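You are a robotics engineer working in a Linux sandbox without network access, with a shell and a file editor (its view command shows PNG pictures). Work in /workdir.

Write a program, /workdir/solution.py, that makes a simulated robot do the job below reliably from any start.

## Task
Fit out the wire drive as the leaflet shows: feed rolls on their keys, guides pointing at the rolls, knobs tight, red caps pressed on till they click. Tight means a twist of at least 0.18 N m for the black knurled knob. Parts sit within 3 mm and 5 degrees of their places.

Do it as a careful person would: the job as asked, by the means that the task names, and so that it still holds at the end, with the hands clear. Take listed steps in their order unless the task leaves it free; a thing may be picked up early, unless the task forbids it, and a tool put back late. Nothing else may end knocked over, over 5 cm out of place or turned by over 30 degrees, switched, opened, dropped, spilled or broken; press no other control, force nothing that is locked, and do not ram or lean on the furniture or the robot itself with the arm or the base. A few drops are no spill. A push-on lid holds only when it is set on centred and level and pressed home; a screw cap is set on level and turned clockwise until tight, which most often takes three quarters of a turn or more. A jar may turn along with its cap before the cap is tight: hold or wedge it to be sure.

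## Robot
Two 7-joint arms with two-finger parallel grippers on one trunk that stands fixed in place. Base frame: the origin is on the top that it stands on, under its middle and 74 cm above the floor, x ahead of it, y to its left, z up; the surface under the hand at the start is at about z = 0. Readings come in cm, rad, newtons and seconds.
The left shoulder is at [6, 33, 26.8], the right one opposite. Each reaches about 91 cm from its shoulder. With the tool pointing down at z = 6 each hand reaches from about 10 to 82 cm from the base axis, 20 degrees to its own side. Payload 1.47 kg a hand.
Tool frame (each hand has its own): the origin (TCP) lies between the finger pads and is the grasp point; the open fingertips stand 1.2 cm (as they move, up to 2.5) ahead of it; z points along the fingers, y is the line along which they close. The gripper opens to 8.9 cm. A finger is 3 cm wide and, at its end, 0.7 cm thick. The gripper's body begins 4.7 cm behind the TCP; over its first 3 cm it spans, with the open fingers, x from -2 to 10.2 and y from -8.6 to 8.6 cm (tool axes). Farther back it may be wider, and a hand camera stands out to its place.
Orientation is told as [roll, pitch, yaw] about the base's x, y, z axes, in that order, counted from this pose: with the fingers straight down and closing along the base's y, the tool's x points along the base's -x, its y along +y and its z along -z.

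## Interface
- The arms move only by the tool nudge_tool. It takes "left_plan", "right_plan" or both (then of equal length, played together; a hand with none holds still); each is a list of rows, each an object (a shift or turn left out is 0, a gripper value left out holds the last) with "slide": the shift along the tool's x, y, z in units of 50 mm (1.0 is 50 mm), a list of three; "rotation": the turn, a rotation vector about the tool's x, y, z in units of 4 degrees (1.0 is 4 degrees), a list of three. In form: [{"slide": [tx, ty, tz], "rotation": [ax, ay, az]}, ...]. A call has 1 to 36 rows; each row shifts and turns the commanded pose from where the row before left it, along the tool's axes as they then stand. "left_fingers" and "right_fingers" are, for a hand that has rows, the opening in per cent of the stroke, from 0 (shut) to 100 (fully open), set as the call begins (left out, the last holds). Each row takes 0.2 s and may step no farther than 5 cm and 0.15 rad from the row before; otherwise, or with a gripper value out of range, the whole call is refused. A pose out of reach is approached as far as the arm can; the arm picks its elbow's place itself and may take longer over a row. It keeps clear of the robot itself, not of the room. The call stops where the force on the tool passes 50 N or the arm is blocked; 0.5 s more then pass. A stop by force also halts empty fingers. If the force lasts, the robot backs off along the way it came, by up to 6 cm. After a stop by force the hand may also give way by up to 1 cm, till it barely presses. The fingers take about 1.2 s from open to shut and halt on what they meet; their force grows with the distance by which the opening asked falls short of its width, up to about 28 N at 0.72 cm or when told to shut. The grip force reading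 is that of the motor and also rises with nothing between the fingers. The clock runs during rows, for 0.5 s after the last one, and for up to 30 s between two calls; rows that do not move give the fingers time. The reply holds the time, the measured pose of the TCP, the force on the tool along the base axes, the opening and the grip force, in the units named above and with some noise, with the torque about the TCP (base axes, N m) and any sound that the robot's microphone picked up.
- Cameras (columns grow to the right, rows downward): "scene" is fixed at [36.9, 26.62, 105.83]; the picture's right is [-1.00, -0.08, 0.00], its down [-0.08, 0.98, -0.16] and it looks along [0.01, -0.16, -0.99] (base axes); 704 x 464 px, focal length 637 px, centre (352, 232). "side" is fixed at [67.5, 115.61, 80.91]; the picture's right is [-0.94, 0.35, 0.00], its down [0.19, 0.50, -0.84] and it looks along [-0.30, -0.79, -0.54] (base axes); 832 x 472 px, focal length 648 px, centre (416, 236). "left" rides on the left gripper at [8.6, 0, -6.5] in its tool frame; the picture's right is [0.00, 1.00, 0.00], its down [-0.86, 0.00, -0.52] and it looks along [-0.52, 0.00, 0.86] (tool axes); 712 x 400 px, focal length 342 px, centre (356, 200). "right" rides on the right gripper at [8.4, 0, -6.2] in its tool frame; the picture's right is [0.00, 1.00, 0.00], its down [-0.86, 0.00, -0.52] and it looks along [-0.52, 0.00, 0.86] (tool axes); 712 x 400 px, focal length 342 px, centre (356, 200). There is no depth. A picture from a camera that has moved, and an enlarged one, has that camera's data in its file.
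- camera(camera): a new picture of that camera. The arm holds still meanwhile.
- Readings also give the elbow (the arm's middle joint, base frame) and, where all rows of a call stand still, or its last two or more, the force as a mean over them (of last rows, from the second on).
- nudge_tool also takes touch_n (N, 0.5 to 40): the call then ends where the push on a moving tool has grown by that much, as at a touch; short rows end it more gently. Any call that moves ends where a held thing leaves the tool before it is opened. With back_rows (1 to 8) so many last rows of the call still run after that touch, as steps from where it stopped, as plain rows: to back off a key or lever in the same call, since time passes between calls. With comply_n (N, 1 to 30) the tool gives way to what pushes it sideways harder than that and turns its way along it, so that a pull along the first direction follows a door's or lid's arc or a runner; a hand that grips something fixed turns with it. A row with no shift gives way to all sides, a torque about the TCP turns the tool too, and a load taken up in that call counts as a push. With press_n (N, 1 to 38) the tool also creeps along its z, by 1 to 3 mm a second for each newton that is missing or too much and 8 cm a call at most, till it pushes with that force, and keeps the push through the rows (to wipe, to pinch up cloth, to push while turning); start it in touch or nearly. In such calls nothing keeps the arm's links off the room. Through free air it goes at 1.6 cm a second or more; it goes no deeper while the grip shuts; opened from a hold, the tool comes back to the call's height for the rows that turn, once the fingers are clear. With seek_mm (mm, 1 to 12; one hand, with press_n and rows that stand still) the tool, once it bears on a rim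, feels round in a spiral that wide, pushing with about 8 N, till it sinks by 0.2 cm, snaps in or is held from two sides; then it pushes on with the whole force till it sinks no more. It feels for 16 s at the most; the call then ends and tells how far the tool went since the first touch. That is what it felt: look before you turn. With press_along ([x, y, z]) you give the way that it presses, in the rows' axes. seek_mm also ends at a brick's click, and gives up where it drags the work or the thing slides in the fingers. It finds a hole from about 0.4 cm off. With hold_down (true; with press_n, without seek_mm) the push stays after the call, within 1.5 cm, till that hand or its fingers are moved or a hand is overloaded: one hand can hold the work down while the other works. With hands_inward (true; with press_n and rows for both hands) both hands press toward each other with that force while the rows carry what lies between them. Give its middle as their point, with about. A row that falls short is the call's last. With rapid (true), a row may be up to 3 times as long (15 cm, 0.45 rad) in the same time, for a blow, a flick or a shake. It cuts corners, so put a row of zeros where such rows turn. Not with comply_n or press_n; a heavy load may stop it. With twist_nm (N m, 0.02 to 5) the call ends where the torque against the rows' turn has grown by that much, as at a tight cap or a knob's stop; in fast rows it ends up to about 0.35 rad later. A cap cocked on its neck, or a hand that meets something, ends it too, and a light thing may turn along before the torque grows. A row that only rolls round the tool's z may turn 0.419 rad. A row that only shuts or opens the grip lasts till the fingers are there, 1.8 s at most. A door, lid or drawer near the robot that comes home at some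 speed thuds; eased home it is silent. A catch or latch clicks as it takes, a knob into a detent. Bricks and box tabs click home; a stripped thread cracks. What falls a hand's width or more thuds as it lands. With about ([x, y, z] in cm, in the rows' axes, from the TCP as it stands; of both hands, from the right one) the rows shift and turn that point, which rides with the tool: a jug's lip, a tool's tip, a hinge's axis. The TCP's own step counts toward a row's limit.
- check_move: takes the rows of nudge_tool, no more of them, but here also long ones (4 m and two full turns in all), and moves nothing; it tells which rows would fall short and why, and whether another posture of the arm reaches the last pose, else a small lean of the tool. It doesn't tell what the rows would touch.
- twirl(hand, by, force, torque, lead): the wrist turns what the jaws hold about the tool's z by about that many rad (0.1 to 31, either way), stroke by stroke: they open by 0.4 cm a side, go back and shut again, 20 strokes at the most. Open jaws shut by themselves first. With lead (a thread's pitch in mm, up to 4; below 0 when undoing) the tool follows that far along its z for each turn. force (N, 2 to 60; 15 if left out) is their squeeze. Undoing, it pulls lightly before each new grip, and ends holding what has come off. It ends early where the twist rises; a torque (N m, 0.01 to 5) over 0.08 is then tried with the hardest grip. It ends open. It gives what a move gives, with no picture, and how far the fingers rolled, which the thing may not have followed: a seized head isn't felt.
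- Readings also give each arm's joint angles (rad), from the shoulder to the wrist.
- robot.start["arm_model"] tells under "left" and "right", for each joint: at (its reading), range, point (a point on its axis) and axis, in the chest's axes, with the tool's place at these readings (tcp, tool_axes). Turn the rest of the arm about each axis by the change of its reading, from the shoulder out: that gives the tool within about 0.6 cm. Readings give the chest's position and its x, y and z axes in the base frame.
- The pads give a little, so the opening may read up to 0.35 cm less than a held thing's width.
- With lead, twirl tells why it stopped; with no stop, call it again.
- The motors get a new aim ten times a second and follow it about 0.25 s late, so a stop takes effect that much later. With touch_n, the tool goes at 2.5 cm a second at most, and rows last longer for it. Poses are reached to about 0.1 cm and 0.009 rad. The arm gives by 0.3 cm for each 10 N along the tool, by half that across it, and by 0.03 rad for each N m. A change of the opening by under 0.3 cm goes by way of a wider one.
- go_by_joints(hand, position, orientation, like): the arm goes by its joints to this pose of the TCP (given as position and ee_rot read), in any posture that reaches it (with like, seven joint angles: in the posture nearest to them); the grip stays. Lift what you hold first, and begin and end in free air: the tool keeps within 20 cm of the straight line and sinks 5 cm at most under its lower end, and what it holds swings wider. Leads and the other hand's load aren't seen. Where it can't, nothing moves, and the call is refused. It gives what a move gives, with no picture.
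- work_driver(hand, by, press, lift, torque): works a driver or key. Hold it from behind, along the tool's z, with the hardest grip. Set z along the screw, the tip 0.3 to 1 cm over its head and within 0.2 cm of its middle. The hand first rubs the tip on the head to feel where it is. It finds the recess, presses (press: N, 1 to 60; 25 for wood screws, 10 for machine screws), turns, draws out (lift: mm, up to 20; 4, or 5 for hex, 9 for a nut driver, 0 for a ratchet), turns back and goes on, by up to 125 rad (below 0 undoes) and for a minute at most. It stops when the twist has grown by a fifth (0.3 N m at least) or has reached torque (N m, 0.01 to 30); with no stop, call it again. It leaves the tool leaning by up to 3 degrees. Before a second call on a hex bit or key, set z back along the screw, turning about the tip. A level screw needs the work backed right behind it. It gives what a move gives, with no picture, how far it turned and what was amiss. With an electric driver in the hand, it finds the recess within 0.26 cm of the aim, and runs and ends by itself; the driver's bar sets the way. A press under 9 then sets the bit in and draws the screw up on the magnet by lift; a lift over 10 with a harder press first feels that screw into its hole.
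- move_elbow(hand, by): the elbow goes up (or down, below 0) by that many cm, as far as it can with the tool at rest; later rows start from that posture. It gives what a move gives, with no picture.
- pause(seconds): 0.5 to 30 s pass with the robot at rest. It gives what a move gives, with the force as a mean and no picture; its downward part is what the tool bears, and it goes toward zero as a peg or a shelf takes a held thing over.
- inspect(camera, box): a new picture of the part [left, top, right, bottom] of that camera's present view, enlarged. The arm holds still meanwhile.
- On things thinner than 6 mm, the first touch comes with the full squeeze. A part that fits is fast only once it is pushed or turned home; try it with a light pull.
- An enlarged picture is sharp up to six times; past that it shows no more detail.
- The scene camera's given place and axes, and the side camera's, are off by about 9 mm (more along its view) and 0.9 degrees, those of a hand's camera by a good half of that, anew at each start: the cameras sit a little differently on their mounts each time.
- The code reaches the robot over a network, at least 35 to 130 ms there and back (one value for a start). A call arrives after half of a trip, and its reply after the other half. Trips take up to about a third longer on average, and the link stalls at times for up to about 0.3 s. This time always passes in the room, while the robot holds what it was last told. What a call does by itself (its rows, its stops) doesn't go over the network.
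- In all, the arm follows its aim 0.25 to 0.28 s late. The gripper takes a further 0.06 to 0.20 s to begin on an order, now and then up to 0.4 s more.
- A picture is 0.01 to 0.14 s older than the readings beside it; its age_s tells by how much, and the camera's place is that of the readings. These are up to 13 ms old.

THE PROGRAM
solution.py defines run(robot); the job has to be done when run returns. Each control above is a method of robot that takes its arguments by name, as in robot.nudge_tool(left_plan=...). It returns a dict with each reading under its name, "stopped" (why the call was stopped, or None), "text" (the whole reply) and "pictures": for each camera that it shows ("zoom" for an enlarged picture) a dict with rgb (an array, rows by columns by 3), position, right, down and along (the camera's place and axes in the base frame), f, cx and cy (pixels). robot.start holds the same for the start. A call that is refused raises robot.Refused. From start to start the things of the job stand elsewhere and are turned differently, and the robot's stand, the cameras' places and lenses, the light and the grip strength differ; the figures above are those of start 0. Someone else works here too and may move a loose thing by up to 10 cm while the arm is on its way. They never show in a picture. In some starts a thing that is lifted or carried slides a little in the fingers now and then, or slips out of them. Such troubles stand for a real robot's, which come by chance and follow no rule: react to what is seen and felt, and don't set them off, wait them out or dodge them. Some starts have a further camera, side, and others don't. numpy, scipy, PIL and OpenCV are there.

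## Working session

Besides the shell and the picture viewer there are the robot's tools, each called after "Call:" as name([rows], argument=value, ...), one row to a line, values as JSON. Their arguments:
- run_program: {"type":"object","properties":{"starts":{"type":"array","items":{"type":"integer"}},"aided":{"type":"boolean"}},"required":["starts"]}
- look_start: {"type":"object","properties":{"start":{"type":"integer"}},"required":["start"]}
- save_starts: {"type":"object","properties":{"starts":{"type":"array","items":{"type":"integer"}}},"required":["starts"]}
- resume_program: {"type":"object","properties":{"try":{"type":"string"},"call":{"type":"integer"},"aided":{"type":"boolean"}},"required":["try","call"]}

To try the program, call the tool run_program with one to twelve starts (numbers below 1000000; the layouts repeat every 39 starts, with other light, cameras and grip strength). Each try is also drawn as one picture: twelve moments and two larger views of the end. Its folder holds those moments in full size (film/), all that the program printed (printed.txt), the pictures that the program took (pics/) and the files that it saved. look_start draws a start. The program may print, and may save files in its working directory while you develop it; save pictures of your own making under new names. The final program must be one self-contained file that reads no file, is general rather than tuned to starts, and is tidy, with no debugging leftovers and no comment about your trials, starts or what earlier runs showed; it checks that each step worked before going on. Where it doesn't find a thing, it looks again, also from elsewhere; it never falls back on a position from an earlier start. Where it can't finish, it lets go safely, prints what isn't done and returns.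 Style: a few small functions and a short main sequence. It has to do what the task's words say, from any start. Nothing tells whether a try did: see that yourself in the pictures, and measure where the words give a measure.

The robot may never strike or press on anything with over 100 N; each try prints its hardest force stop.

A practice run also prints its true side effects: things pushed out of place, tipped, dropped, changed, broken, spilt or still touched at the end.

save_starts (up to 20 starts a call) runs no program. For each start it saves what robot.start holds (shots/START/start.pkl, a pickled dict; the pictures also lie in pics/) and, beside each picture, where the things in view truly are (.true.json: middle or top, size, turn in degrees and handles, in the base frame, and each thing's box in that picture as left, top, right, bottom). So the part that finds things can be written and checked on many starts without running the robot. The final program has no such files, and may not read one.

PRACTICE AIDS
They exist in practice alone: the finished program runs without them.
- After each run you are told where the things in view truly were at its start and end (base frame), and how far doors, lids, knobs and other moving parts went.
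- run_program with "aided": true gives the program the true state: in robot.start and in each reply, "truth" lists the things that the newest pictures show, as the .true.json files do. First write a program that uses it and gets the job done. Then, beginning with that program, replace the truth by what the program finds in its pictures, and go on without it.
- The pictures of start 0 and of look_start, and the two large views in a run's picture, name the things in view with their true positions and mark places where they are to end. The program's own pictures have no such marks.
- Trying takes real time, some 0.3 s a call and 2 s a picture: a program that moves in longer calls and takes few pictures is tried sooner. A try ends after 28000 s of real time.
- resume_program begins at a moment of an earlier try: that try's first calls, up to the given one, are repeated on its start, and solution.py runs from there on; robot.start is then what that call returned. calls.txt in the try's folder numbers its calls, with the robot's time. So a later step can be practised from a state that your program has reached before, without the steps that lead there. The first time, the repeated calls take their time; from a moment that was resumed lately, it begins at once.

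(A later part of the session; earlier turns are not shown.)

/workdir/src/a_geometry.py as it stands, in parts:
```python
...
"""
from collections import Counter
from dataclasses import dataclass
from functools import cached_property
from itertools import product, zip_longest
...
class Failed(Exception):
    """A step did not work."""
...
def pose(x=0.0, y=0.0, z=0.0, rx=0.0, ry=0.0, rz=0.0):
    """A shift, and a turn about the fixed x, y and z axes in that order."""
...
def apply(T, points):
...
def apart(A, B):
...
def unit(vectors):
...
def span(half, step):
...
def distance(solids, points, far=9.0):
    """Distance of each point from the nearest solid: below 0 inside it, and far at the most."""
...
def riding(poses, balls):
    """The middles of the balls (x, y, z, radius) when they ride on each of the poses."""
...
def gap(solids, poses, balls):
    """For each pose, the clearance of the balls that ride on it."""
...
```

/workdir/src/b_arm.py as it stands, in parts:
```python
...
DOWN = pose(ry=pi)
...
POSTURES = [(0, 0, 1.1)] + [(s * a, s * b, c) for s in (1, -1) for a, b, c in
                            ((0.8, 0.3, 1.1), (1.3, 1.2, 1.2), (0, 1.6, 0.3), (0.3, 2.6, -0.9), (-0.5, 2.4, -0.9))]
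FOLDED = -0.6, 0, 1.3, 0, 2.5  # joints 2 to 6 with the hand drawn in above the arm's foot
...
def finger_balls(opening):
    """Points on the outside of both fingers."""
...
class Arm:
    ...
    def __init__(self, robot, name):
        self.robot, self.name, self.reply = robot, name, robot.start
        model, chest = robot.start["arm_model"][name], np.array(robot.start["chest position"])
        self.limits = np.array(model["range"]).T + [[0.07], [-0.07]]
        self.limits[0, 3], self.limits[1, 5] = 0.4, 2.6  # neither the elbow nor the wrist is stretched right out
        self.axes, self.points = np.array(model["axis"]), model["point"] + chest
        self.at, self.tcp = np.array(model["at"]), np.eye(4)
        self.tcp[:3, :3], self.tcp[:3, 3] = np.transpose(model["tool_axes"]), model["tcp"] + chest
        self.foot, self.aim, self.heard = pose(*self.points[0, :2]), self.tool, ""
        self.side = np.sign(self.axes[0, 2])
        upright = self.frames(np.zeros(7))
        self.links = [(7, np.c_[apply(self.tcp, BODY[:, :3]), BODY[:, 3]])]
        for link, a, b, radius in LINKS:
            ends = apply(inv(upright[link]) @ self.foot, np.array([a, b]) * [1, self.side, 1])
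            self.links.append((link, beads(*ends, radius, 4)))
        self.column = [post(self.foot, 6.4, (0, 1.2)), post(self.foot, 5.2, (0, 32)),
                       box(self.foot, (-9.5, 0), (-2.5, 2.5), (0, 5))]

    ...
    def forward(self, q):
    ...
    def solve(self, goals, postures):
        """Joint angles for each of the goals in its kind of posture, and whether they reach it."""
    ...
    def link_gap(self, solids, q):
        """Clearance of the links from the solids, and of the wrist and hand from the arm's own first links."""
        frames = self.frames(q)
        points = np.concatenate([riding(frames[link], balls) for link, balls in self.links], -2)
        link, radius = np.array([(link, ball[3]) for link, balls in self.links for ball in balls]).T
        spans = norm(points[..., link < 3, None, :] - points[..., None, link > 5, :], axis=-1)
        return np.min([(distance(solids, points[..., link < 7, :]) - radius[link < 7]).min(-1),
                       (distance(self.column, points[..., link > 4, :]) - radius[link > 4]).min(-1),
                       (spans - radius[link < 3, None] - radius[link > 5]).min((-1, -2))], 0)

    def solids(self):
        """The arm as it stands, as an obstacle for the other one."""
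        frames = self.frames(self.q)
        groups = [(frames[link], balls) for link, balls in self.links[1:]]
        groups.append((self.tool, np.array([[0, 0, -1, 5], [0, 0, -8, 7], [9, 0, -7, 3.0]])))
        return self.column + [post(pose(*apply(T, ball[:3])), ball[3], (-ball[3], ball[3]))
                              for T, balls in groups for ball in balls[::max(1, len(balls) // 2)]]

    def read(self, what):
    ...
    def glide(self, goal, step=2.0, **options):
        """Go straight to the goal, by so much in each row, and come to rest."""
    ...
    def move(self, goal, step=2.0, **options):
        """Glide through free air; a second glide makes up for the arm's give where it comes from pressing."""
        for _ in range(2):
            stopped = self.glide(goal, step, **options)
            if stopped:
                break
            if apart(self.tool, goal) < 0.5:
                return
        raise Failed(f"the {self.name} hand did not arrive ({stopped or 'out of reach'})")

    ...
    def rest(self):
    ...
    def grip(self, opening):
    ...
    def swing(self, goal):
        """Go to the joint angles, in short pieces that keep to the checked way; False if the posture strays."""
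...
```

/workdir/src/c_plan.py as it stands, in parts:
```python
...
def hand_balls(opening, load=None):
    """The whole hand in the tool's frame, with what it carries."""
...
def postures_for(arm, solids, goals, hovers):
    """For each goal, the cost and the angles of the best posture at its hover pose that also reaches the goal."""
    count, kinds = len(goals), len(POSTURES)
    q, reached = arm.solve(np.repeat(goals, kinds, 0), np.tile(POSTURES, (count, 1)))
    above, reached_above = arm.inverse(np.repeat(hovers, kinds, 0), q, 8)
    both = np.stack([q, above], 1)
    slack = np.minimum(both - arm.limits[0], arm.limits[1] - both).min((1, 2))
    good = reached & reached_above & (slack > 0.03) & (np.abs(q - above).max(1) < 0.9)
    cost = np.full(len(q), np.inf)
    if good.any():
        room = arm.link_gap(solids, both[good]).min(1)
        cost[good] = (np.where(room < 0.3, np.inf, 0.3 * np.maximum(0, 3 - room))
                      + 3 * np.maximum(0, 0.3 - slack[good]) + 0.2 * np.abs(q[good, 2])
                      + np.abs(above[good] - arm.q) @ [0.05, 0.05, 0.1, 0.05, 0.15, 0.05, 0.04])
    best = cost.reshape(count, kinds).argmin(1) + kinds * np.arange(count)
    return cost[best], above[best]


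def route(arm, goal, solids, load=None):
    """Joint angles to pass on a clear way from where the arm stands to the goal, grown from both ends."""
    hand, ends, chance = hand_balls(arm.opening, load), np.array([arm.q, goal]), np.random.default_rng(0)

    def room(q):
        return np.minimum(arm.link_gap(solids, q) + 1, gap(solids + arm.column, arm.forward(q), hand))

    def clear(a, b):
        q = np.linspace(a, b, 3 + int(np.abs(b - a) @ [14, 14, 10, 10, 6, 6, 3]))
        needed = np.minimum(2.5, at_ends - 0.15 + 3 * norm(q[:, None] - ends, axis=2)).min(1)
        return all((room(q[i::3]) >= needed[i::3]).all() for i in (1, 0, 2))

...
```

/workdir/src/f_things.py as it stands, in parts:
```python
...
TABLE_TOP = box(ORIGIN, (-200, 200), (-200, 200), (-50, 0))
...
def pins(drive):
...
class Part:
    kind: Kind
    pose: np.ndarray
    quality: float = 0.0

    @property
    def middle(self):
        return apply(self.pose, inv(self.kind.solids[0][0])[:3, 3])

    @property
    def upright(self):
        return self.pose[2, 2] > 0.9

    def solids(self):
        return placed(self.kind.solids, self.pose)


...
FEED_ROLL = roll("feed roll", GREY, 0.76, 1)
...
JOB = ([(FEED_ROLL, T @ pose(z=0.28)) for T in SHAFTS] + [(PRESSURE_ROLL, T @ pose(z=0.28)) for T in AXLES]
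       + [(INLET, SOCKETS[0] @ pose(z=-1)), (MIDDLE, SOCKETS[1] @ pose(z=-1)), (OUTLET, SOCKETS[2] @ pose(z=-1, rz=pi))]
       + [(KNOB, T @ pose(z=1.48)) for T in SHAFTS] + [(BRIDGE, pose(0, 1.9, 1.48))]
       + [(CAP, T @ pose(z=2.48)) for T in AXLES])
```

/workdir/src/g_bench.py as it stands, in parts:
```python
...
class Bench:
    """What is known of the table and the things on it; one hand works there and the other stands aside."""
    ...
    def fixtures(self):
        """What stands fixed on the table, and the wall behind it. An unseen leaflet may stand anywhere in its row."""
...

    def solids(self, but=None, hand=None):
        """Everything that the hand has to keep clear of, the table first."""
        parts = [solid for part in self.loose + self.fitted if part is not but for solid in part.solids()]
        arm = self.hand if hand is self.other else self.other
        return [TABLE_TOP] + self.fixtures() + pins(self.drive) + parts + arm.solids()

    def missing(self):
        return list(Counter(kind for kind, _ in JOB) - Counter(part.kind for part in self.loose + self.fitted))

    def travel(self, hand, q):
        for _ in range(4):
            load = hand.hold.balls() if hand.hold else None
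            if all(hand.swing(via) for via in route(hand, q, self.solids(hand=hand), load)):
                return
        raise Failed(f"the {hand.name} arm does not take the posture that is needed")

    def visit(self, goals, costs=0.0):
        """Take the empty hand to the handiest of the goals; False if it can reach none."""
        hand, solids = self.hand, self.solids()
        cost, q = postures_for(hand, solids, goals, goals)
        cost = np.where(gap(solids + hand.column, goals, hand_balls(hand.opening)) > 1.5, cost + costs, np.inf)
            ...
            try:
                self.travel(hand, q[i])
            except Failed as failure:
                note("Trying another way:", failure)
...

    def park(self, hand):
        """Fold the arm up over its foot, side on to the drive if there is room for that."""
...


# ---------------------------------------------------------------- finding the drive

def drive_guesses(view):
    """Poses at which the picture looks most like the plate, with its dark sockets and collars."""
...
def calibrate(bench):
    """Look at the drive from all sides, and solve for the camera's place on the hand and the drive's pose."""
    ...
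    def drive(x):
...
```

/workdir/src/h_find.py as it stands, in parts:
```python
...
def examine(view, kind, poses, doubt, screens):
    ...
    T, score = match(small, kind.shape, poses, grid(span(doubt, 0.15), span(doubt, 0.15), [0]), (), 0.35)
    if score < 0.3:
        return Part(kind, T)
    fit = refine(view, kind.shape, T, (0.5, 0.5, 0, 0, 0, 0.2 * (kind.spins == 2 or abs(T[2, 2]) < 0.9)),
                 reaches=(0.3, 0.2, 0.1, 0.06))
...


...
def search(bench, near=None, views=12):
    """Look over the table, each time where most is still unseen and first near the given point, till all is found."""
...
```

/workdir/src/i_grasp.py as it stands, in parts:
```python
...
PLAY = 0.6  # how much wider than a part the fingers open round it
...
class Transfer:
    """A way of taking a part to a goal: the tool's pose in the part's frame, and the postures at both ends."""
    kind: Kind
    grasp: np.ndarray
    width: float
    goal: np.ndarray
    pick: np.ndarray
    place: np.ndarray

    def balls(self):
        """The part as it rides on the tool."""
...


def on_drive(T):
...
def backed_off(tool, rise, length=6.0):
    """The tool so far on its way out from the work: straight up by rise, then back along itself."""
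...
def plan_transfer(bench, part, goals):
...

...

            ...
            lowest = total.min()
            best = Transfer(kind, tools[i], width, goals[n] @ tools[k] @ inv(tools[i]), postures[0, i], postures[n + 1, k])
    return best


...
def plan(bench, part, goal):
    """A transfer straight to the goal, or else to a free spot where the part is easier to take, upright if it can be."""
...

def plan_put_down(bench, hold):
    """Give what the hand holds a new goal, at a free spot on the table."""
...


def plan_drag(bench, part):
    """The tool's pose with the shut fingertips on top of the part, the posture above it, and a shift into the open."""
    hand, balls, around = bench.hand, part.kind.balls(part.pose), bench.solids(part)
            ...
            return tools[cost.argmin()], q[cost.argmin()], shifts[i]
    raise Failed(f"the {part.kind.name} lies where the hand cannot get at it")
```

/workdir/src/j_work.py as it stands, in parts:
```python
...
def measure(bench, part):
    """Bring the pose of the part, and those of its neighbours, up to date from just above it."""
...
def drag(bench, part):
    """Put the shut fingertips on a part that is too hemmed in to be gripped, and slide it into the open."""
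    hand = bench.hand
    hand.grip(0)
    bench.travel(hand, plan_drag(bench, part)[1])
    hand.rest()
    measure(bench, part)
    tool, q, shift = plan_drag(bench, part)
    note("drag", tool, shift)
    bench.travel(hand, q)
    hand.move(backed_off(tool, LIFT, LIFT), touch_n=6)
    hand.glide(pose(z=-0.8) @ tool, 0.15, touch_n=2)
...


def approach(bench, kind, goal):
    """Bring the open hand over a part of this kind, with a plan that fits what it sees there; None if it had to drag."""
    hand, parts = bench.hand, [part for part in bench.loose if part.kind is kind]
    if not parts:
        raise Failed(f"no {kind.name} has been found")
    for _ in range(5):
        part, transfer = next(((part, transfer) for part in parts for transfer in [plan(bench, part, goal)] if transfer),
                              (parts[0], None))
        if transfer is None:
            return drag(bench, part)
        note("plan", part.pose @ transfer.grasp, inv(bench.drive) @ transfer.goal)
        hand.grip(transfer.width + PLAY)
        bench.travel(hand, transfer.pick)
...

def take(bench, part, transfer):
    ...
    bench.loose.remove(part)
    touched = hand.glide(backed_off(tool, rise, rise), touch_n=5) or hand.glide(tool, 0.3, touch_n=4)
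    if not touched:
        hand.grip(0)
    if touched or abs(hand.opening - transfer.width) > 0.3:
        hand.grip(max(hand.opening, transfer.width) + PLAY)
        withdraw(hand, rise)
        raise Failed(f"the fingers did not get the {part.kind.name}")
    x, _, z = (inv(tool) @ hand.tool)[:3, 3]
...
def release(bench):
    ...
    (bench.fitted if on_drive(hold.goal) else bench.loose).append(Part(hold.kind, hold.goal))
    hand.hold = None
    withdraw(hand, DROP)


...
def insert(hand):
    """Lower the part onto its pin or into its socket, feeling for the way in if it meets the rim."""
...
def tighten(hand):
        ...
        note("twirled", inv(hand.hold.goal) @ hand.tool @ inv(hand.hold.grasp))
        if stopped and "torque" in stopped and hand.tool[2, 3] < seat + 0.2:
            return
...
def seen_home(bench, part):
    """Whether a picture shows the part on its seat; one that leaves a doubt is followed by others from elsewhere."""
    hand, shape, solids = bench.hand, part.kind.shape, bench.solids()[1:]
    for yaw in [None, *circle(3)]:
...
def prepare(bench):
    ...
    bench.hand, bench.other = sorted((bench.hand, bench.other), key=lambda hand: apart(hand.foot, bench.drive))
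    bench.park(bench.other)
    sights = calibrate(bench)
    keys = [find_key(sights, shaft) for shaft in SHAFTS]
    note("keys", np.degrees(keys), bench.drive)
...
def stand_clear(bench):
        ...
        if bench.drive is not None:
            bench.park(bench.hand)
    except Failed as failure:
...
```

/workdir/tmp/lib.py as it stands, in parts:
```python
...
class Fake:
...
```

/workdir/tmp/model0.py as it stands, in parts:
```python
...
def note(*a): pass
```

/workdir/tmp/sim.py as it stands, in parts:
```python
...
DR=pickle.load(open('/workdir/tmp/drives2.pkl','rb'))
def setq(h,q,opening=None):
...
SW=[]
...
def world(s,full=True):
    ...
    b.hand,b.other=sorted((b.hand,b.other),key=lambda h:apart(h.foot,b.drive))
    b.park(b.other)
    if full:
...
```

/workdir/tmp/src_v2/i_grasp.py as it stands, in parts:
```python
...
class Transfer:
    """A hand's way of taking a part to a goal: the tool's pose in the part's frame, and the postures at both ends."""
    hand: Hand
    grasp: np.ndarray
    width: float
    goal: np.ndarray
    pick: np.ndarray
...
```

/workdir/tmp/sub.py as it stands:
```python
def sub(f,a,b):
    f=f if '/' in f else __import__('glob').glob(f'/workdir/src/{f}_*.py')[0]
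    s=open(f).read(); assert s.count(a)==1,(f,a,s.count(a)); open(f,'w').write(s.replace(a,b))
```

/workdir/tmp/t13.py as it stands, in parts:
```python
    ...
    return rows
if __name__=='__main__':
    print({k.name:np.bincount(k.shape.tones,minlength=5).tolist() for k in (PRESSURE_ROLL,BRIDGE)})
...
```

View /workdir/tmp/o.png

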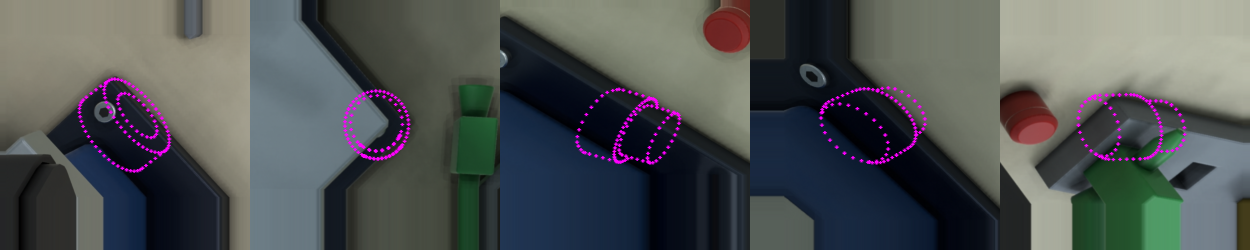

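```bash
cd /workdir; export OMP_NUM_THREADS=1; grep -h "would meet\|out of reach" runs/02*/trace.txt runs/015*/trace.txt | grep -o "(row [0-9]*: [a-z0-9' ]*" | sed 's/row [0-9]*//' | sort | uniq -c; grep -h -A1 "^ *# REFUSED" runs/020*/trace.txt | grep -c halving; for r in runs/020*; do echo -n "$(grep -c REFUSED $r/trace.txt) "; done; echo
cat > tmp/t16.py <<'E'
from sim import *
def terms(h,q):
    frames=h.frames(q); points=np.concatenate([riding(frames[l],b) for l,b in h.links],-2)
    link,radius=np.array([(l,b[3]) for l,bs in h.links for b in bs]).T
    spans=norm(points[link<3,None]-points[None,link>5],axis=-1)-radius[link<3,None]-radius[link>5]
    out={}
    for l in (4,5,6,7): out[l]=round(float((distance(h.column,points[link==l])-radius[link==l]).min()),1)
    f=apply(h.forward(q),finger_balls(3)[:,:3])
    return out,round(spans.min(),1),round(float(distance(h.column,f).min()),1)
b=Bench(Fake(18)); h=b.hand
for q in ([1.048,-0.783,-0.629,2.844,2.597,-1.048,1.964],[1.079,-0.772,-0.679,2.921,2.547,-0.96,2.008],[1.111,-0.762,-0.73,2.998,2.497,-0.873,2.052]): print(h.forward(np.array(q))[:3,3],terms(h,np.array(q)))
h=b.other; print(terms(h,np.array([0.548,-1.12,1.095,2.956,1.025,1.211,2.044])))
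for T in (pose(14.21,-42.91,11.57,0,-0.518,2.358)@DOWN,pose(12.56,-41.26,6.38,0,-0.522,2.358)@DOWN):
    q,r=h.solve(np.array([T]*len(POSTURES)),POSTURES)
    for x in q[r]: print(x.round(2),terms(h,x))
    print()
print(h.limits)
E
python3 tmp/t16.py
```

```text
      1 (: joint 7 at its end 
     28 (: the arm would meet the robot's body
45
3 18 1 3 0 0 4 3 4 3 2 4 
[20.005 34.276 14.356] ({4: 4.5, 5: 4.5, 6: 4.3, 7: 2.7}, np.float64(10.1), 3.7)
[19.103 34.103 11.477] ({4: 4.5, 5: 4.5, 6: 3.5, 7: 1.9}, np.float64(9.5), 2.9)
[17.786 33.837  8.762] ({4: 4.5, 5: 3.1, 6: 2.4, 7: 0.8}, np.float64(8.2), 1.7)
({4: 4.5, 5: 2.1, 6: 4.8, 7: 5.1}, np.float64(4.3), 9.0)
[-0.84 -0.6   0.01  2.9  -0.02  1.35 -0.04] ({4: 4.5, 5: 4.5, 6: 4.8, 7: 5.1}, np.float64(9.6), 5.1)
[-1.47 -0.74  0.68  2.89  0.31  1.41 -0.4 ] ({4: 4.5, 5: 4.5, 6: 4.8, 7: 5.1}, np.float64(5.3), 5.1)
[-1.87 -1.11  1.08  2.85  0.61  1.63 -0.77] ({4: 4.5, 5: 4.5, 6: 4.8, 7: 5.1}, np.float64(2.9), 5.1)
[-1.3  -0.67  0.5   2.9   0.21  1.38 -0.29] ({4: 4.5, 5: 4.5, 6: 4.8, 7: 5.1}, np.float64(6.5), 5.1)
[-0.21 -0.73 -0.66  2.89 -0.35  1.43  0.31] ({4: 4.5, 5: 4.5, 6: 4.8, 7: 5.1}, np.float64(13.1), 5.1)
[ 0.19 -1.09 -1.06  2.85 -0.63  1.65  0.66] ({4: 4.5, 5: 4.5, 6: 4.8, 7: 5.1}, np.float64(14.6), 5.1)
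[-0.4  -0.65 -0.46  2.9  -0.24  1.39  0.19] ({4: 4.5, 5: 4.5, 6: 4.8, 7: 5.1}, np.float64(12.2), 5.1)
[ 0.27  0.25 -1.2   2.54 -2.98 -1.04  2.83] ({4: 4.5, 5: 4.5, 6: 4.8, 7: 5.1}, np.float64(14.8), 5.1)
[-2.87 -0.25  1.94  2.54 -2.98 -1.04  2.83] ({4: 4.5, 5: 4.5, 6: 4.8, 7: 5.1}, np.float64(2.5), 5.1)

[-0.85 -0.52  0.01  3.04 -0.03  1.15 -0.04] ({4: 4.5, 5: 4.5, 6: 4.8, 7: 4.8}, np.float64(9.4), 2.7)
[-1.45 -0.65  0.75  3.03  0.38  1.21 -0.38] ({4: 4.5, 5: 4.0, 6: 4.8, 7: 4.8}, np.float64(4.5), 2.7)
[-1.82 -1.08  1.25  2.97  0.78  1.5  -0.77] ({4: 4.5, 5: 3.0, 6: 4.8, 7: 4.8}, np.float64(3.1), 2.7)
[-1.29 -0.59  0.55  3.03  0.26  1.18 -0.28] ({4: 4.5, 5: 4.5, 6: 4.8, 7: 4.8}, np.float64(5.7), 2.7)
[-0.24 -0.65 -0.73  3.02 -0.42  1.23  0.3 ] ({4: 4.5, 5: 4.5, 6: 4.8, 7: 4.8}, np.float64(13.0), 2.7)
[ 0.14 -1.06 -1.22  2.97 -0.79  1.52  0.66] ({4: 4.5, 5: 4.5, 6: 4.8, 7: 4.8}, np.float64(14.3), 2.7)
[-0.43 -0.58 -0.51  3.03 -0.29  1.18  0.18] ({4: 4.5, 5: 4.5, 6: 4.8, 7: 4.8}, np.float64(12.3), 2.7)
[-2.98 -0.43  2.01  2.63 -2.8  -0.88  2.59] ({4: 4.5, 5: 4.5, 6: 4.8, 7: 4.8}, np.float64(5.2), 2.7)

[[-2.984 -1.955 -2.984  0.4   -2.984 -1.588 -2.984]
 [ 2.984  1.989  2.984  3.089  2.984  2.6    2.984]]
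```

```bash
cd /workdir; for s in 8 9; do grep -B5 "left the tool" runs/020_start$s/trace.txt | grep -v "#" | cut -c1-90 | sed 's/  */ /g' | tail -5; echo; done; grep -h "# slid" runs/020*/trace.txt runs/015*/trace.txt | awk '{print $3}' | sort -n | tail -8 | xargs; grep -h "# held " runs/020*/trace.txt | awk '$3<0.75' | cut -c1-150 | sed 's/  */ /g' | head; grep -h "sought" runs/020*/trace.txt | wc -l; grep -h -A8 "# drag" runs/020_start9/trace.txt | cut -c1-130 | sed 's/  */ /g' | grep -v "go_by\|REF\|halv"; for s in 2 9 18 28; do grep -h "# drag\|# found green\|# found press" runs/020_start$s/trace.txt | cut -c1-110 | sed 's/  */ /g' | grep -A1 drag; done
```

```text
252 nudge {'right_fingers': 0.0} 425.9 [23.28, -22.97, 3.85] [-0.002, 0.0, -0.002] [-0.7, 
253 nudge {'touch_n': 12} 427.3 [23.3, -22.96, 5.17] [-0.002, 0.0, -0.002] [-0.2, -0.2, -1
254 nudge 428.7 [23.27, -22.92, 9.87] [-0.002, 0.0, -0.002] [-0.3, 0.1, -0.3] 2.62 
255 go_by 432.3 [19.34, -18.23, 11.58] [-0.003, -0.002, -0.002] [0.0, 0.0, 0.3] 0.6 dq 0
256 go_by 433.1 [19.41, -18.21, 11.61] [-0.005, -0.002, -0.002] [0.5, -0.6, 0.1] 0.01 sto

161 nudge {'touch_n': 4} 257.9 [13.1, -0.53, 2.67] [0.0, 0.0, -1.047] [-0.2, 0.0, 0.2] 4.1
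162 nudge {'right_fingers': 0.0} 259.1 [13.1, -0.53, 2.68] [0.0, 0.002, -1.047] [-0.1, 0.2
163 nudge {'touch_n': 12} 260.5 [13.09, -0.62, 3.93] [0.002, 0.002, -1.047] [-0.4, 1.0, -0
164 nudge 261.9 [13.08, -0.5, 8.69] [0.002, 0.002, -1.047] [0.3, 0.1, 0.4] 2.13 
165 go_by 262.8 [13.08, -0.4, 8.81] [0.003, 0.004, -1.047] [0.5, 0.1, 0.9] 0.0 stopped (r

0.177 0.181 0.192 0.200 0.207 0.251 0.370 0.413
 # held 0.747 79 [-0.041 0.014 0.26 -0.308 0.208 -0.083] ['true', [38.5, -51.9, 5.7], -97.0, 1] [ 38.53 -51.928 5.92 ]
 # held 0.558 104 [-0.042 -0.004 0.081 0.261 0.419 -0.009] ['true', [29.6, -23.4, 12.7], -120.0, 0] [ 29.58 -23.411 13.21 ]
 # held 0.721 104 [ 0.029 -0.01 0.234 0.327 2.188 -0.247] ['true', [22.0, -8.3, 13.0], -136.0, 2] [22.043 -8.51 13.129]
48
 # drag [ 39.193 -12.826 3.826 180. 0. -15. ] [4.95 4.95 0. ]
200 nudge {'touch_n': 6} 351.1 [39.33, -12.76, 5.1] [0.002, 0.002, 2.876] [0.3, -0.2, 0.2] 0.01 
201 nudge {'touch_n': 2} 354.0 [39.19, -12.86, 3.82] [0.0, 0.002, 2.876] [0.1, 0.0, 0.5] 0.01 stopped in row 12 (right hand): the 
202 nudge {'press_n': 3, 'press_along': [-0.0, 0.0, 1.0]} 360.4 [44.01, -7.76, 3.81] [0.002, 0.002, 2.876] [-0.8, -1.4, 3.3] 0.01 
203 nudge {'touch_n': 12} 361.8 [43.83, -7.57, 5.04] [0.0, 0.002, 2.876] [-0.1, 0.1, 0.4] 0.01 
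204 nudge 363.2 [44.12, -7.76, 9.77] [0.0, 0.002, 2.876] [0.6, -0.8, 0.2] 0.01 
 # drag [ 44.516 -33.44 3.826 180. 0. -60. ] [ 3.536 -3.536 0. ]
 # found green guide [ 49.482 -35.934 0.7 -90. 0. 122.357] 0.869
 # drag [ 39.193 -12.826 3.826 180. 0. -15. ] [4.95 4.95 0. ]
 # found green guide [ 45.509 -8.726 0.7 90. 0. -124.123] 0.868
 # drag [ 42.506 21.246 3.699 180. -14.324 180. ] [3. 0. 0.]
 # found pressure roll [44.77 21.117 0. 0. 0. 0. ] 0.977
 # drag [ 34.105 -38.989 3.826 180. 0. -90. ] [-2.898 -0.776 0. ]
 # found green guide [ 32.501 -41.109 0.7 90. 0. -136.311] 0.852
 # drag [ 31.242 -39.787 3.826 180. 0. -60. ] [-3. 0. 0.]
 # found green guide [ 29.547 -41.045 0.7 90. 0. -136.59 ] 0.880
```

```bash
cd /workdir; cat > tmp/low.py <<'E'
import sys,re,glob
for f in sorted(glob.glob(f'/workdir/runs/{sys.argv[1]}*/trace.txt')):
    out=[];k=''
    for l in open(f):
        n=lambda: [float(x) for x in re.findall(r'-?\d+\.\d*',l)]
        if '=====' in l: k=l.split()[3][:3]
        elif '# slid' in l and n()[0]>0.15: out.append(f'{k}:slid{n()[0]:.2f}')
        elif '# lowered' in l: low=n()
        elif '# sought' in l: s=n(); out.append(f'{k}:{low[2]:.1f}>{s[2]:.1f}({s[0]:.2f},{s[1]:.2f})')
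    print(f.split('/')[-2][4:],' '.join(out[:9]))
E
python3 tmp/low.py 020; python3 tmp/low.py 015
```

```text
start10 
start18 gre:0.9>0.0(0.03,0.03) kno:0.9>0.6(-0.18,-0.03) kno:1.0>0.6(0.02,-0.00)
start2 fee:0.7>-0.0(-0.02,0.00) gre:1.0>0.0(-0.03,0.03) bra:1.0>0.0(-0.01,-0.01) kno:slid0.21
start28 bra:slid0.15 bra:0.8>-0.2(-0.12,-0.01)
start30 fee:0.4>-0.3(0.05,-0.01) whi:0.9>0.0(-0.04,-0.08) whi:0.9>0.0(-0.04,0.02) whi:0.9>0.0(0.01,-0.05) whi:0.9>0.0(0.01,0.03) whi:0.9>0.0(-0.02,0.01) whi:0.9>-0.0(-0.03,0.02) whi:0.9>0.0(-0.01,-0.06) whi:0.9>-0.0(-0.07,-0.03)
start31 
start4 fee:0.8>-0.0(0.00,-0.06) fee:1.1>0.0(-0.03,-0.03) pre:0.3>-0.1(-0.03,-0.10) whi:0.9>0.0(-0.07,-0.02) bra:1.0>0.0(-0.10,-0.02) bra:0.9>0.0(0.01,0.04) bri:1.7>-0.1(-0.06,-0.01) cap:0.6>0.0(0.04,0.03) cap:0.6>0.1(0.01,0.02)
start5 
start6 fee:1.1>0.0(-0.04,0.04) pre:2.8>-0.0(0.01,0.02) gre:0.9>0.1(-0.07,-0.03) whi:1.0>0.0(-0.05,-0.01) bra:0.7>-0.2(0.06,-0.01) bra:0.8>-0.0(0.02,-0.02)
start7 fee:1.1>-0.1(-0.02,0.03) fee:slid0.41 gre:1.0>0.0(0.02,-0.02) whi:0.9>0.0(0.01,-0.02) bra:0.8>-0.2(-0.11,-0.07) kno:1.1>0.7(0.00,-0.02) cap:0.5>0.0(0.01,-0.03)
start8 pre:2.8>-0.0(0.01,0.01) pre:2.8>-0.1(0.01,-0.01) gre:slid0.19 gre:1.1>0.2(-0.03,-0.01) bra:0.7>-0.2(-0.06,-0.02)
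start9 fee:slid0.20 fee:1.0>-0.1(0.12,0.17) pre:2.8>-0.0(-0.03,0.07) whi:slid0.18 whi:1.2>0.3(-0.11,0.06) bra:0.9>0.0(-0.01,0.02) bri:0.3>-0.0(0.02,0.01) cap:0.7>0.1(-0.01,0.02) cap:0.7>0.1(0.01,-0.02)
start0 pre:2.9>-0.1(-0.13,0.13) gre:0.9>-0.0(0.11,-0.04) bra:1.0>0.0(0.01,-0.02)
start1 fee:1.1>-0.1(-0.01,0.01) pre:slid0.37 bra:0.7>-0.2(0.04,-0.04) kno:slid0.18 cap:1.5>1.4(0.36,0.03) cap:slid0.16 cap:1.5>1.4(-0.00,-0.18) cap:1.5>1.4(0.12,0.38) cap:1.5>1.4(0.04,0.20)
start3 bra:0.8>-0.2(0.12,0.01)
```

```bash
cd /workdir; export OMP_NUM_THREADS=1; cp -r src tmp/src_v3; python3 - <<'E'
import sys,re; sys.path.insert(0,'tmp')
from sub import sub
sub('a','from collections import Counter\n','from collections import Counter\nfrom copy import copy\n')
sub('b','''        self.limits[0, 3], self.limits[1, 5] = 0.4, 2.6  # neither the elbow nor the wrist is stretched right out
''','''        self.limits[:, 3], self.limits[1, 5] = (0.4, 2.92), 2.6  # the elbow and the wrist keep off their far ends
''')
sub('b','''        self.foot, self.aim, self.heard = pose(*self.points[0, :2]), self.tool, ""
        self.side = np.sign(self.axes[0, 2])
''','''        self.foot, self.side = pose(*self.points[0, :2]), np.sign(self.axes[0, 2])
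        self.aim, self.heard, self.parked, self.shunned = self.tool, "", None, []
''')
sub('b','''(distance(self.column, points[..., link > 4, :]) - radius[link > 4]).min(-1),''','''(distance(self.column, points[..., link > 4, :]) - radius[link > 4] - 1.8).min(-1),''')
sub('b','''        """The arm as it stands, as an obstacle for the other one."""
        frames = self.frames(self.q)
''','''        """The arm where it waits, as an obstacle for the other one."""
        q = self.q if self.parked is None else self.parked
        frames = self.frames(q)
''')
sub('b','groups.append((self.tool, ','groups.append((self.forward(q), ')
sub('c','''                      + np.abs(above[good] - arm.q) @ [0.05, 0.05, 0.1, 0.05, 0.15, 0.05, 0.04])
''','''                      + np.abs(above[good] - arm.q) @ [0.05, 0.05, 0.1, 0.05, 0.15, 0.05, 0.04]
                      + sum(4 * (np.abs(above[good] - failed).max(1) < 0.5) for failed in arm.shunned))
''')
sub('f','    quality: float = 0.0\n','    quality: float = 1.0  # 0 for one that is in doubt\n')
sub('g','''    def solids(self, but=None, hand=None):
        """Everything that the hand has to keep clear of, the table first."""
        parts = [solid for part in self.loose + self.fitted if part is not but for solid in part.solids()]
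        arm = self.hand if hand is self.other else self.other
        return [TABLE_TOP] + self.fixtures() + pins(self.drive) + parts + arm.solids()

    def missing(self):
        return list(Counter(kind for kind, _ in JOB) - Counter(part.kind for part in self.loose + self.fitted))

    def travel(self, hand, q):
        for _ in range(4):
            load = hand.hold.balls() if hand.hold else None
            if all(hand.swing(via) for via in route(hand, q, self.solids(hand=hand), load)):
                return
        raise Failed(f"the {hand.name} arm does not take the posture that is needed")
''','''    def solids(self, but=None):
        """Everything that the working hand has to keep clear of, the table first."""
        parts = [solid for part in self.loose + self.fitted if part is not but for solid in part.solids()]
        return [TABLE_TOP] + self.fixtures() + pins(self.drive) + parts + self.other.solids()

    def missing(self):
        found = Counter(part.kind for part in self.loose + self.fitted if part.quality)
        return list(Counter(kind for kind, _ in JOB) - found)

    def swapped(self):
        """The bench as it would be with the other hand at work."""
        bench = copy(self)
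        bench.hand, bench.other = self.other, self.hand
        return bench

    def travel(self, q):
        """Take the working arm to the joint angles; a posture that it fails to reach is shunned from then on."""
        hand = self.hand
        hand.shunned.append(q)
        for _ in range(4):
            if all(hand.swing(via) for via in route(hand, q, self.solids(), hand.hold and hand.hold.balls())):
                hand.shunned.pop()
                return
        raise Failed(f"the {hand.name} arm does not take the posture that is needed")
''')
sub('g','self.travel(hand, q[i])','self.travel(q[i])')
s=open('src/g_bench.py').read()
a=s.index('    def park(self, hand):'); b=s.index('\n\n# ---------------------------------------------------------------- finding the drive')
s=s[:a]+'''    def park(self):
        """Fold the working arm up over its foot, side on to the drive if there is room for that."""
        hand, solids = self.hand, self.solids()
        if hand.parked is None:
            q = np.array([[turn, *FOLDED, hand.q[6]] for turn in span(2.8, 0.1)])
            tools = hand.forward(q)
            room = np.minimum(hand.link_gap(solids, q), gap(solids, tools, hand_balls(hand.opening)))
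            facing = unit(tools[:, :2, 3] - hand.foot[:2, 3]) @ unit(self.drive[:2, 3] - hand.foot[:2, 3])
            hand.parked = q[np.argmin(np.abs(facing) + 0.2 * np.abs(q[:, 0] - hand.q[0]) - np.minimum(room, 2.5))]
        self.travel(hand.parked)

    def change_hands(self):
        self.park()
        self.hand, self.other = self.other, self.hand
'''+s[b:]
open('src/g_bench.py','w').write(s)
sub('h','''    if score < 0.3:
        return Part(kind, T)
''','''    if score < 0.3 or distance(screens, Part(kind, T).middle[None])[0] < 0.4:
        return Part(kind, T, 0.0)
''')
sub('i','''    kind: Kind
    grasp: np.ndarray
''','''    hand: Hand
    kind: Kind
    grasp: np.ndarray
''')
sub('i','''    place: np.ndarray
''','''    place: np.ndarray
    cost: float
''')
sub('i','''            best = Transfer(kind, tools[i], width, goals[n] @ tools[k] @ inv(tools[i]), postures[0, i], postures[n + 1, k])
''','''            best = Transfer(hand, kind, tools[i], width, goals[n] @ tools[k] @ inv(tools[i]), postures[0, i],
                            postures[n + 1, k], lowest + 5 * (not on_drive(goals[n])))
''')
sub('i','''def plan_put_down(bench, hold):''','''def choose(bench, parts, goal):
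    """The handiest of the parts and the transfer for it, if any; with the other hand where that does much better."""
    best, lowest = (parts[0], None), np.inf
    for (trial, handicap), part in product(((bench, 0), (bench.swapped(), 3)), parts):
        transfer = plan(trial, part, goal) if lowest > 6 else None
        if transfer and transfer.cost + handicap < lowest:
            best, lowest = (part, transfer), transfer.cost + handicap
    return best


def plan_put_down(bench, hold):''')
sub('i','''    """The tool's pose with the shut fingertips on top of the part, the posture above it, and a shift into the open."""''',
'''    """The tool's pose with the shut fingertips on the part, the posture above, and a shift into the open; or None."""''')
sub('i','''    raise Failed(f"the {part.kind.name} lies where the hand cannot get at it")
''','''    return None
''')
s=open('src/j_work.py').read()
s=s.replace('bench.travel(hand, ','bench.travel(')
open('src/j_work.py','w').write(s)
sub('j','''    hand = bench.hand
    hand.grip(0)
    bench.travel(plan_drag(bench, part)[1])
    hand.rest()
    measure(bench, part)
    tool, q, shift = plan_drag(bench, part)
    note("drag", tool, shift)
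    bench.travel(q)
    hand.move(''','''    if not plan_drag(bench, part):
        bench.change_hands()
    hand = bench.hand
    hand.grip(0)
    for _ in range(2):
        way = plan_drag(bench, part)
        if not way:
            part.quality = 0
            raise Failed(f"the {part.kind.name} lies where the hands cannot get at it")
        tool, q, shift = way
        bench.travel(q)
        hand.rest()
        measure(bench, part)
    note("drag", tool, shift)
    hand.move(''')
sub('j','''    hand, parts = bench.hand, [part for part in bench.loose if part.kind is kind]
''','''    parts = sorted((part for part in bench.loose if part.kind is kind), key=lambda part: not part.quality)
''')
sub('j','''        part, transfer = next(((part, transfer) for part in parts for transfer in [plan(bench, part, goal)] if transfer),
                              (parts[0], None))
        if transfer is None:
            return drag(bench, part)
        note("plan", part.pose @ transfer.grasp, inv(bench.drive) @ transfer.goal)
''','''        part, transfer = choose(bench, parts, goal)
        if transfer is None:
            return drag(bench, part)
        note("plan", transfer.hand.name, transfer.cost, part.pose @ transfer.grasp, inv(bench.drive) @ transfer.goal)
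        hand = transfer.hand
        if hand is not bench.hand:
            bench.change_hands()
''')
sub('j','''    touched = hand.glide(backed_off(tool, rise, rise), touch_n=5) or hand.glide(tool, 0.3, touch_n=4)
    if not touched:
        hand.grip(0)
    if touched or abs(hand.opening - transfer.width) > 0.3:
''','''    touched = hand.glide(backed_off(tool, rise, rise), touch_n=5) or hand.glide(tool, 0.3, touch_n=4)
    arrived = not touched and apart(hand.tool, tool) < 0.35
    if arrived:
        hand.grip(0)
    if not arrived or abs(hand.opening - transfer.width) > 0.3:
        hand.shunned.append(transfer.pick)
''')
sub('j','hand.tool[2, 3] < seat + 0.2:','hand.tool[2, 3] < seat + 0.45:')
sub('j','part.kind.shape, bench.solids()[1:]','part.kind.shape, bench.solids(part)[1:]')
sub('j','''    hand.hold = None
    search(bench, hand.tool[:3, 3])
''','''    hand.hold, near = None, hand.tool[:3, 3]
    search(bench, near)
    if bench.missing():
        bench.change_hands()
        search(bench, near)
''')
sub('j','''    bench.park(bench.other)
    sights = calibrate(bench)
''','''    for _ in range(2):
        bench.change_hands()
        sights = calibrate(bench)
''')
sub('j','bench.park(bench.hand)','bench.park()')
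E
sed -i 's/    b.park(b.other)/    b.change_hands(); b.change_hands(); SW.clear()/' tmp/sim.py
cat > tmp/t11.py <<'E'
from sim import *
from multiprocessing import Pool
def work(s):
    SW.clear(); b=world(s); near=b.hand; t0=time.time(); out=[]; rng=np.random.default_rng(s)
    for kind,seat in JOB:
        goal=b.drive@seat@pose(rz=rng.uniform(0,6.3)*(kind is FEED_ROLL))
        parts=[p for p in b.loose if p.kind is kind]
        if not parts: out.append('?'); b.fitted.append(Part(kind,goal)); continue
        txt=''; z=0; p=None
        for n in range(6):
          try:
            p,tr=choose(b,parts,goal)
            if not tr:
                if not plan_drag(b,p): b.change_hands()
                h=b.hand; w=plan_drag(b,p)
                if not w: txt+='[STUCK]'; break
                tool,q,shift=w; setq(h,h.q,0); b.travel(q); p.pose=pose(*shift)@p.pose
                txt+="[drag]"; continue
            if tr.hand is not b.hand: b.change_hands()
            h=b.hand
            tilt=[np.degrees(np.arccos(np.clip(-(T@tr.grasp)[2,2],-1,1))) for T in (p.pose,tr.goal)]
            txt+='F'*(h is not near)+f'{tr.cost:.0f}'+('' if max(tilt)<1 else f"t{tilt[0]:.0f}" if abs(tilt[0]-tilt[1])<1 else f"t{tilt[0]:.0f}/{tilt[1]:.0f}")+'w'*int(tr.pick[5]<0)+'W'*int(tr.place[5]<0)
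            setq(h,h.q,tr.width+PLAY); b.travel(tr.pick); b.loose.remove(p); h.hold=tr; SW.clear()
            try: b.travel(tr.place)
            except Failed: b.loose.append(p); raise
            finally: h.hold=None
            z=max([T[2,3] for T in SW]+[z])
            if on_drive(tr.goal): break
            p=Part(kind,tr.goal); b.loose.append(p); parts=[p]; txt+='>'
          except Failed as f: txt+=f'[{str(f)[:21]}]'
        out.append(txt+(f'^{z:.0f}' if z>30 else ''))
        if p in b.loose: b.loose.remove(p)
        b.fitted.append(Part(kind,goal))
    print(s,f'{time.time()-t0:.0f}s',' '.join(out),flush=True)
if __name__=='__main__':
    with Pool(2) as p: p.map(work,list(map(int,sys.argv[1:])) or list(DR),1)
E
timeout 570 python3 tmp/t11.py 31 18 8 10 5 9 0 1 4 26 13 25
```

```text
18 71s 4w 2 2 [drag]4 2 4 3 2w^33 2w 11t60 2 5
31 83s 5t14 9t60^60 2 [drag]3 2 4 2 2w 2^31 3 4w 2
8 20s 2 2 4 2 2 4 3 2w^30 ? 4 5t14w 3
10 20s 4w 3w 4 3w 3 4 2 2 1 4 3 2
5 37s 3w^60 5t30^61 6t14w^36 4 5 4 2 2w 1 3 4w 2
0 16s 3 2 1 1 2 3 5t14w^33 2w 2 6w 2 2
1 31s 3w 1 1 1 2 3 1 1 8t14w>1 3 3w 3
4 39s 2 3 1 2 2 4 3 1 8t14w>1W 8w 5t14w 3w^60
9 116s 6t14w^61 F1 F2 F4t14w [drag]F13t0/90^48 F4 F2 F1 F0 F5 F3^60 F2
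26 22s 5w 2 2 2 2 7 3 3w^33 2 4 3w 4
25 48s 4wW^32 2W 3 3W 5 4 3W 1wW 12t60>1W 6wW^33 5W 6t14wW
13 74s 6t14wW^43 7t14wW^33 4W 2W 3W 4W 6W^60 4W 8t30wW>1W 4W 3wW 3Wsolution:829: UserWarning: Gimbal lock detected. Setting third angle to zero since it is not possible to uniquely determine all angles.
multiprocessing/pool.py:48: UserWarning: Gimbal lock detected. Setting third angle to zero since it is not possible to uniquely determine all angles.
  return list(map(*args))
```

```bash
cd /workdir; export OMP_NUM_THREADS=1; python3 - <<'E'
import sys,re; sys.path.insert(0,'tmp')
from sub import sub
sub('c','''+ 0.2 * np.abs(q[good, 2])
''','''+ 0.2 * np.abs(q[good, 2]) + 1.5 * (q[good, 5] < 0)
''')
sub('c','''def route(arm, goal, solids, load=None):
    """Joint angles to pass on a clear way from where the arm stands to the goal, grown from both ends."""
    hand, ends, chance = hand_balls(arm.opening, load), np.array([arm.q, goal]), np.random.default_rng(0)
''','''def route(arm, start, goal, solids, hand):
    """Joint angles to pass on a way to the goal that is clear for the arm and the hand's balls; grown from both ends."""
    ends, chance = np.array([start, goal]), np.random.default_rng(0)
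''')
sub('g','''        hand = self.hand
        hand.shunned.append(q)
        for _ in range(4):
            if all(hand.swing(via) for via in route(hand, q, self.solids(), hand.hold and hand.hold.balls())):
''','''        hand = self.hand
        balls = hand_balls(hand.opening, hand.hold and hand.hold.balls())
        hand.shunned.append(q)
        for _ in range(4):
            if all(hand.swing(via) for via in route(hand, hand.q, q, self.solids(), balls)):
''')
sub('i','''def choose(bench, parts, goal):''','''def carrying_cost(bench, part, transfer):
    """How much the way between the transfer's two ends speaks against it: a part is best carried low."""
    hand, balls = bench.hand, hand_balls(transfer.width, transfer.balls())
    try:
        way = np.array([transfer.pick, *route(hand, transfer.pick, transfer.place, bench.solids(part), balls)])
    except Failed:
        return 30
    return 0.15 * max(0, hand.forward(np.linspace(way[:-1], way[1:], 6))[..., 2, 3].max() - 25)


def choose(bench, parts, goal):''')
sub('i','''((bench, 0), (bench.swapped(), 3)), parts):
        transfer = plan(trial, part, goal) if lowest > 6 else None
        if transfer and transfer.cost + handicap < lowest:
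            best, lowest = (part, transfer), transfer.cost + handicap
''','''((bench, 0), (bench.swapped(), 2)), parts):
        transfer = plan(trial, part, goal) if lowest > 4.5 else None
        cost = transfer.cost + handicap + carrying_cost(trial, part, transfer) if transfer else np.inf
        if cost < lowest:
            best, lowest = (part, transfer), cost
''')
E
(timeout 1500 python3 tmp/t11.py > tmp/t11.out 2>&1 &) ; sleep 570; cat tmp/t11.out
```

```text
0 25s 3 2 1 1 2 3 5t14 2 3w F4^33 F2 2
1 71s 2 5w 1 1 2 3 1 1 9t14w>1 3 3 3
3 20s 2 4 1 1 2 4 2 1 1 F5^40 F2 3
4 77s 2 3 1 2 2 4 3 1 9t30>1 8w F2 F2
2 238s 6w 5w 2 5t14 [drag][drag]16t60/30>2 5 2 1 1 4 3 2
5 131s 6t30^61 5w 4 F1 F5 F3 F1 F0 1 4 2 F2
6 52s 2 2 1 1 6t14 4 2 4w F1 4 2 F2
8 38s 2 2 4 2 2 4 3 F1^51 ? F3 F4t14 4
7 57s 2 2 1 2 2 4 3 4w 9t30>1 4 2 5t14
10 59s F4t14 F2 F1 4 2 4 2 2 1 4 3 2
11 67s 2 2 1 1 1 3 2 2 10t14w>1 3 2 5
9 138s F1 F1 F2 2 [drag]11>13t60/30W 5 3 2 4w 3 3 2
12 66s 3 3 2 2 7 4 2 F1^43 5w 8w 3 5t14
```

```bash
cd /workdir; pgrep -f t11.py | wc -l; tail -n +14 tmp/t11.out
```

```text
4
14 101s F1 F1[there is no clear way]F1 F1 4 2 3 2 4w 7t14>1 3 2 F2
13 187s F6t30 F5^33 F1 F2 F4t14 6t14 7t30 6W F10t30>F1 F4 3 6w
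16 30s 3 6t30 2 6t30 3 4 2 2 1 F5^33 3 3
15 80s 2 6w 1 2 2 4 3 2 10t14w>1 8 3 5w
17 56s F6t30 F4t14 F1 F1^60 F4t14 4 2 2 1 F4 3 3
18 74s 2 5w 2 [drag]4 2 4 3 F1 F7t14>F7t14>F2^37 11t60 2 5
19 76s 8t45 5t14 2 1 3 4 2 7t14>1 11w>1 8w^65 4 2
20 52s F1 F4t14^60 F1 F1 F2 4 2 2 1 F5 F2 F4t14
21 108s 2 3 2 2 2 4 3 F1 4w 4 5t14 7w
22 110s 6t30 6wW^33 3 2 4 5t14 4W 4w 9t30>3W 5 3 5t14
23 44s 6t30 8t14w 2 2 3 4 2 4w 1 F5 3 3
24 64s F4t14 5w 2 5t14 2 4 2 1 7t14>1 4 3 2
26 50s 2 F1 F1 2 2 7 3 2 5w 4 3 F5t14
25 98s 2 7wW 3 3 3 4 5W 4w 11t60>3W F4 F3 F3
27 45s F2 F1^50 F1 F1 F2 F3 2 2 7t14>1 3 2 2
```

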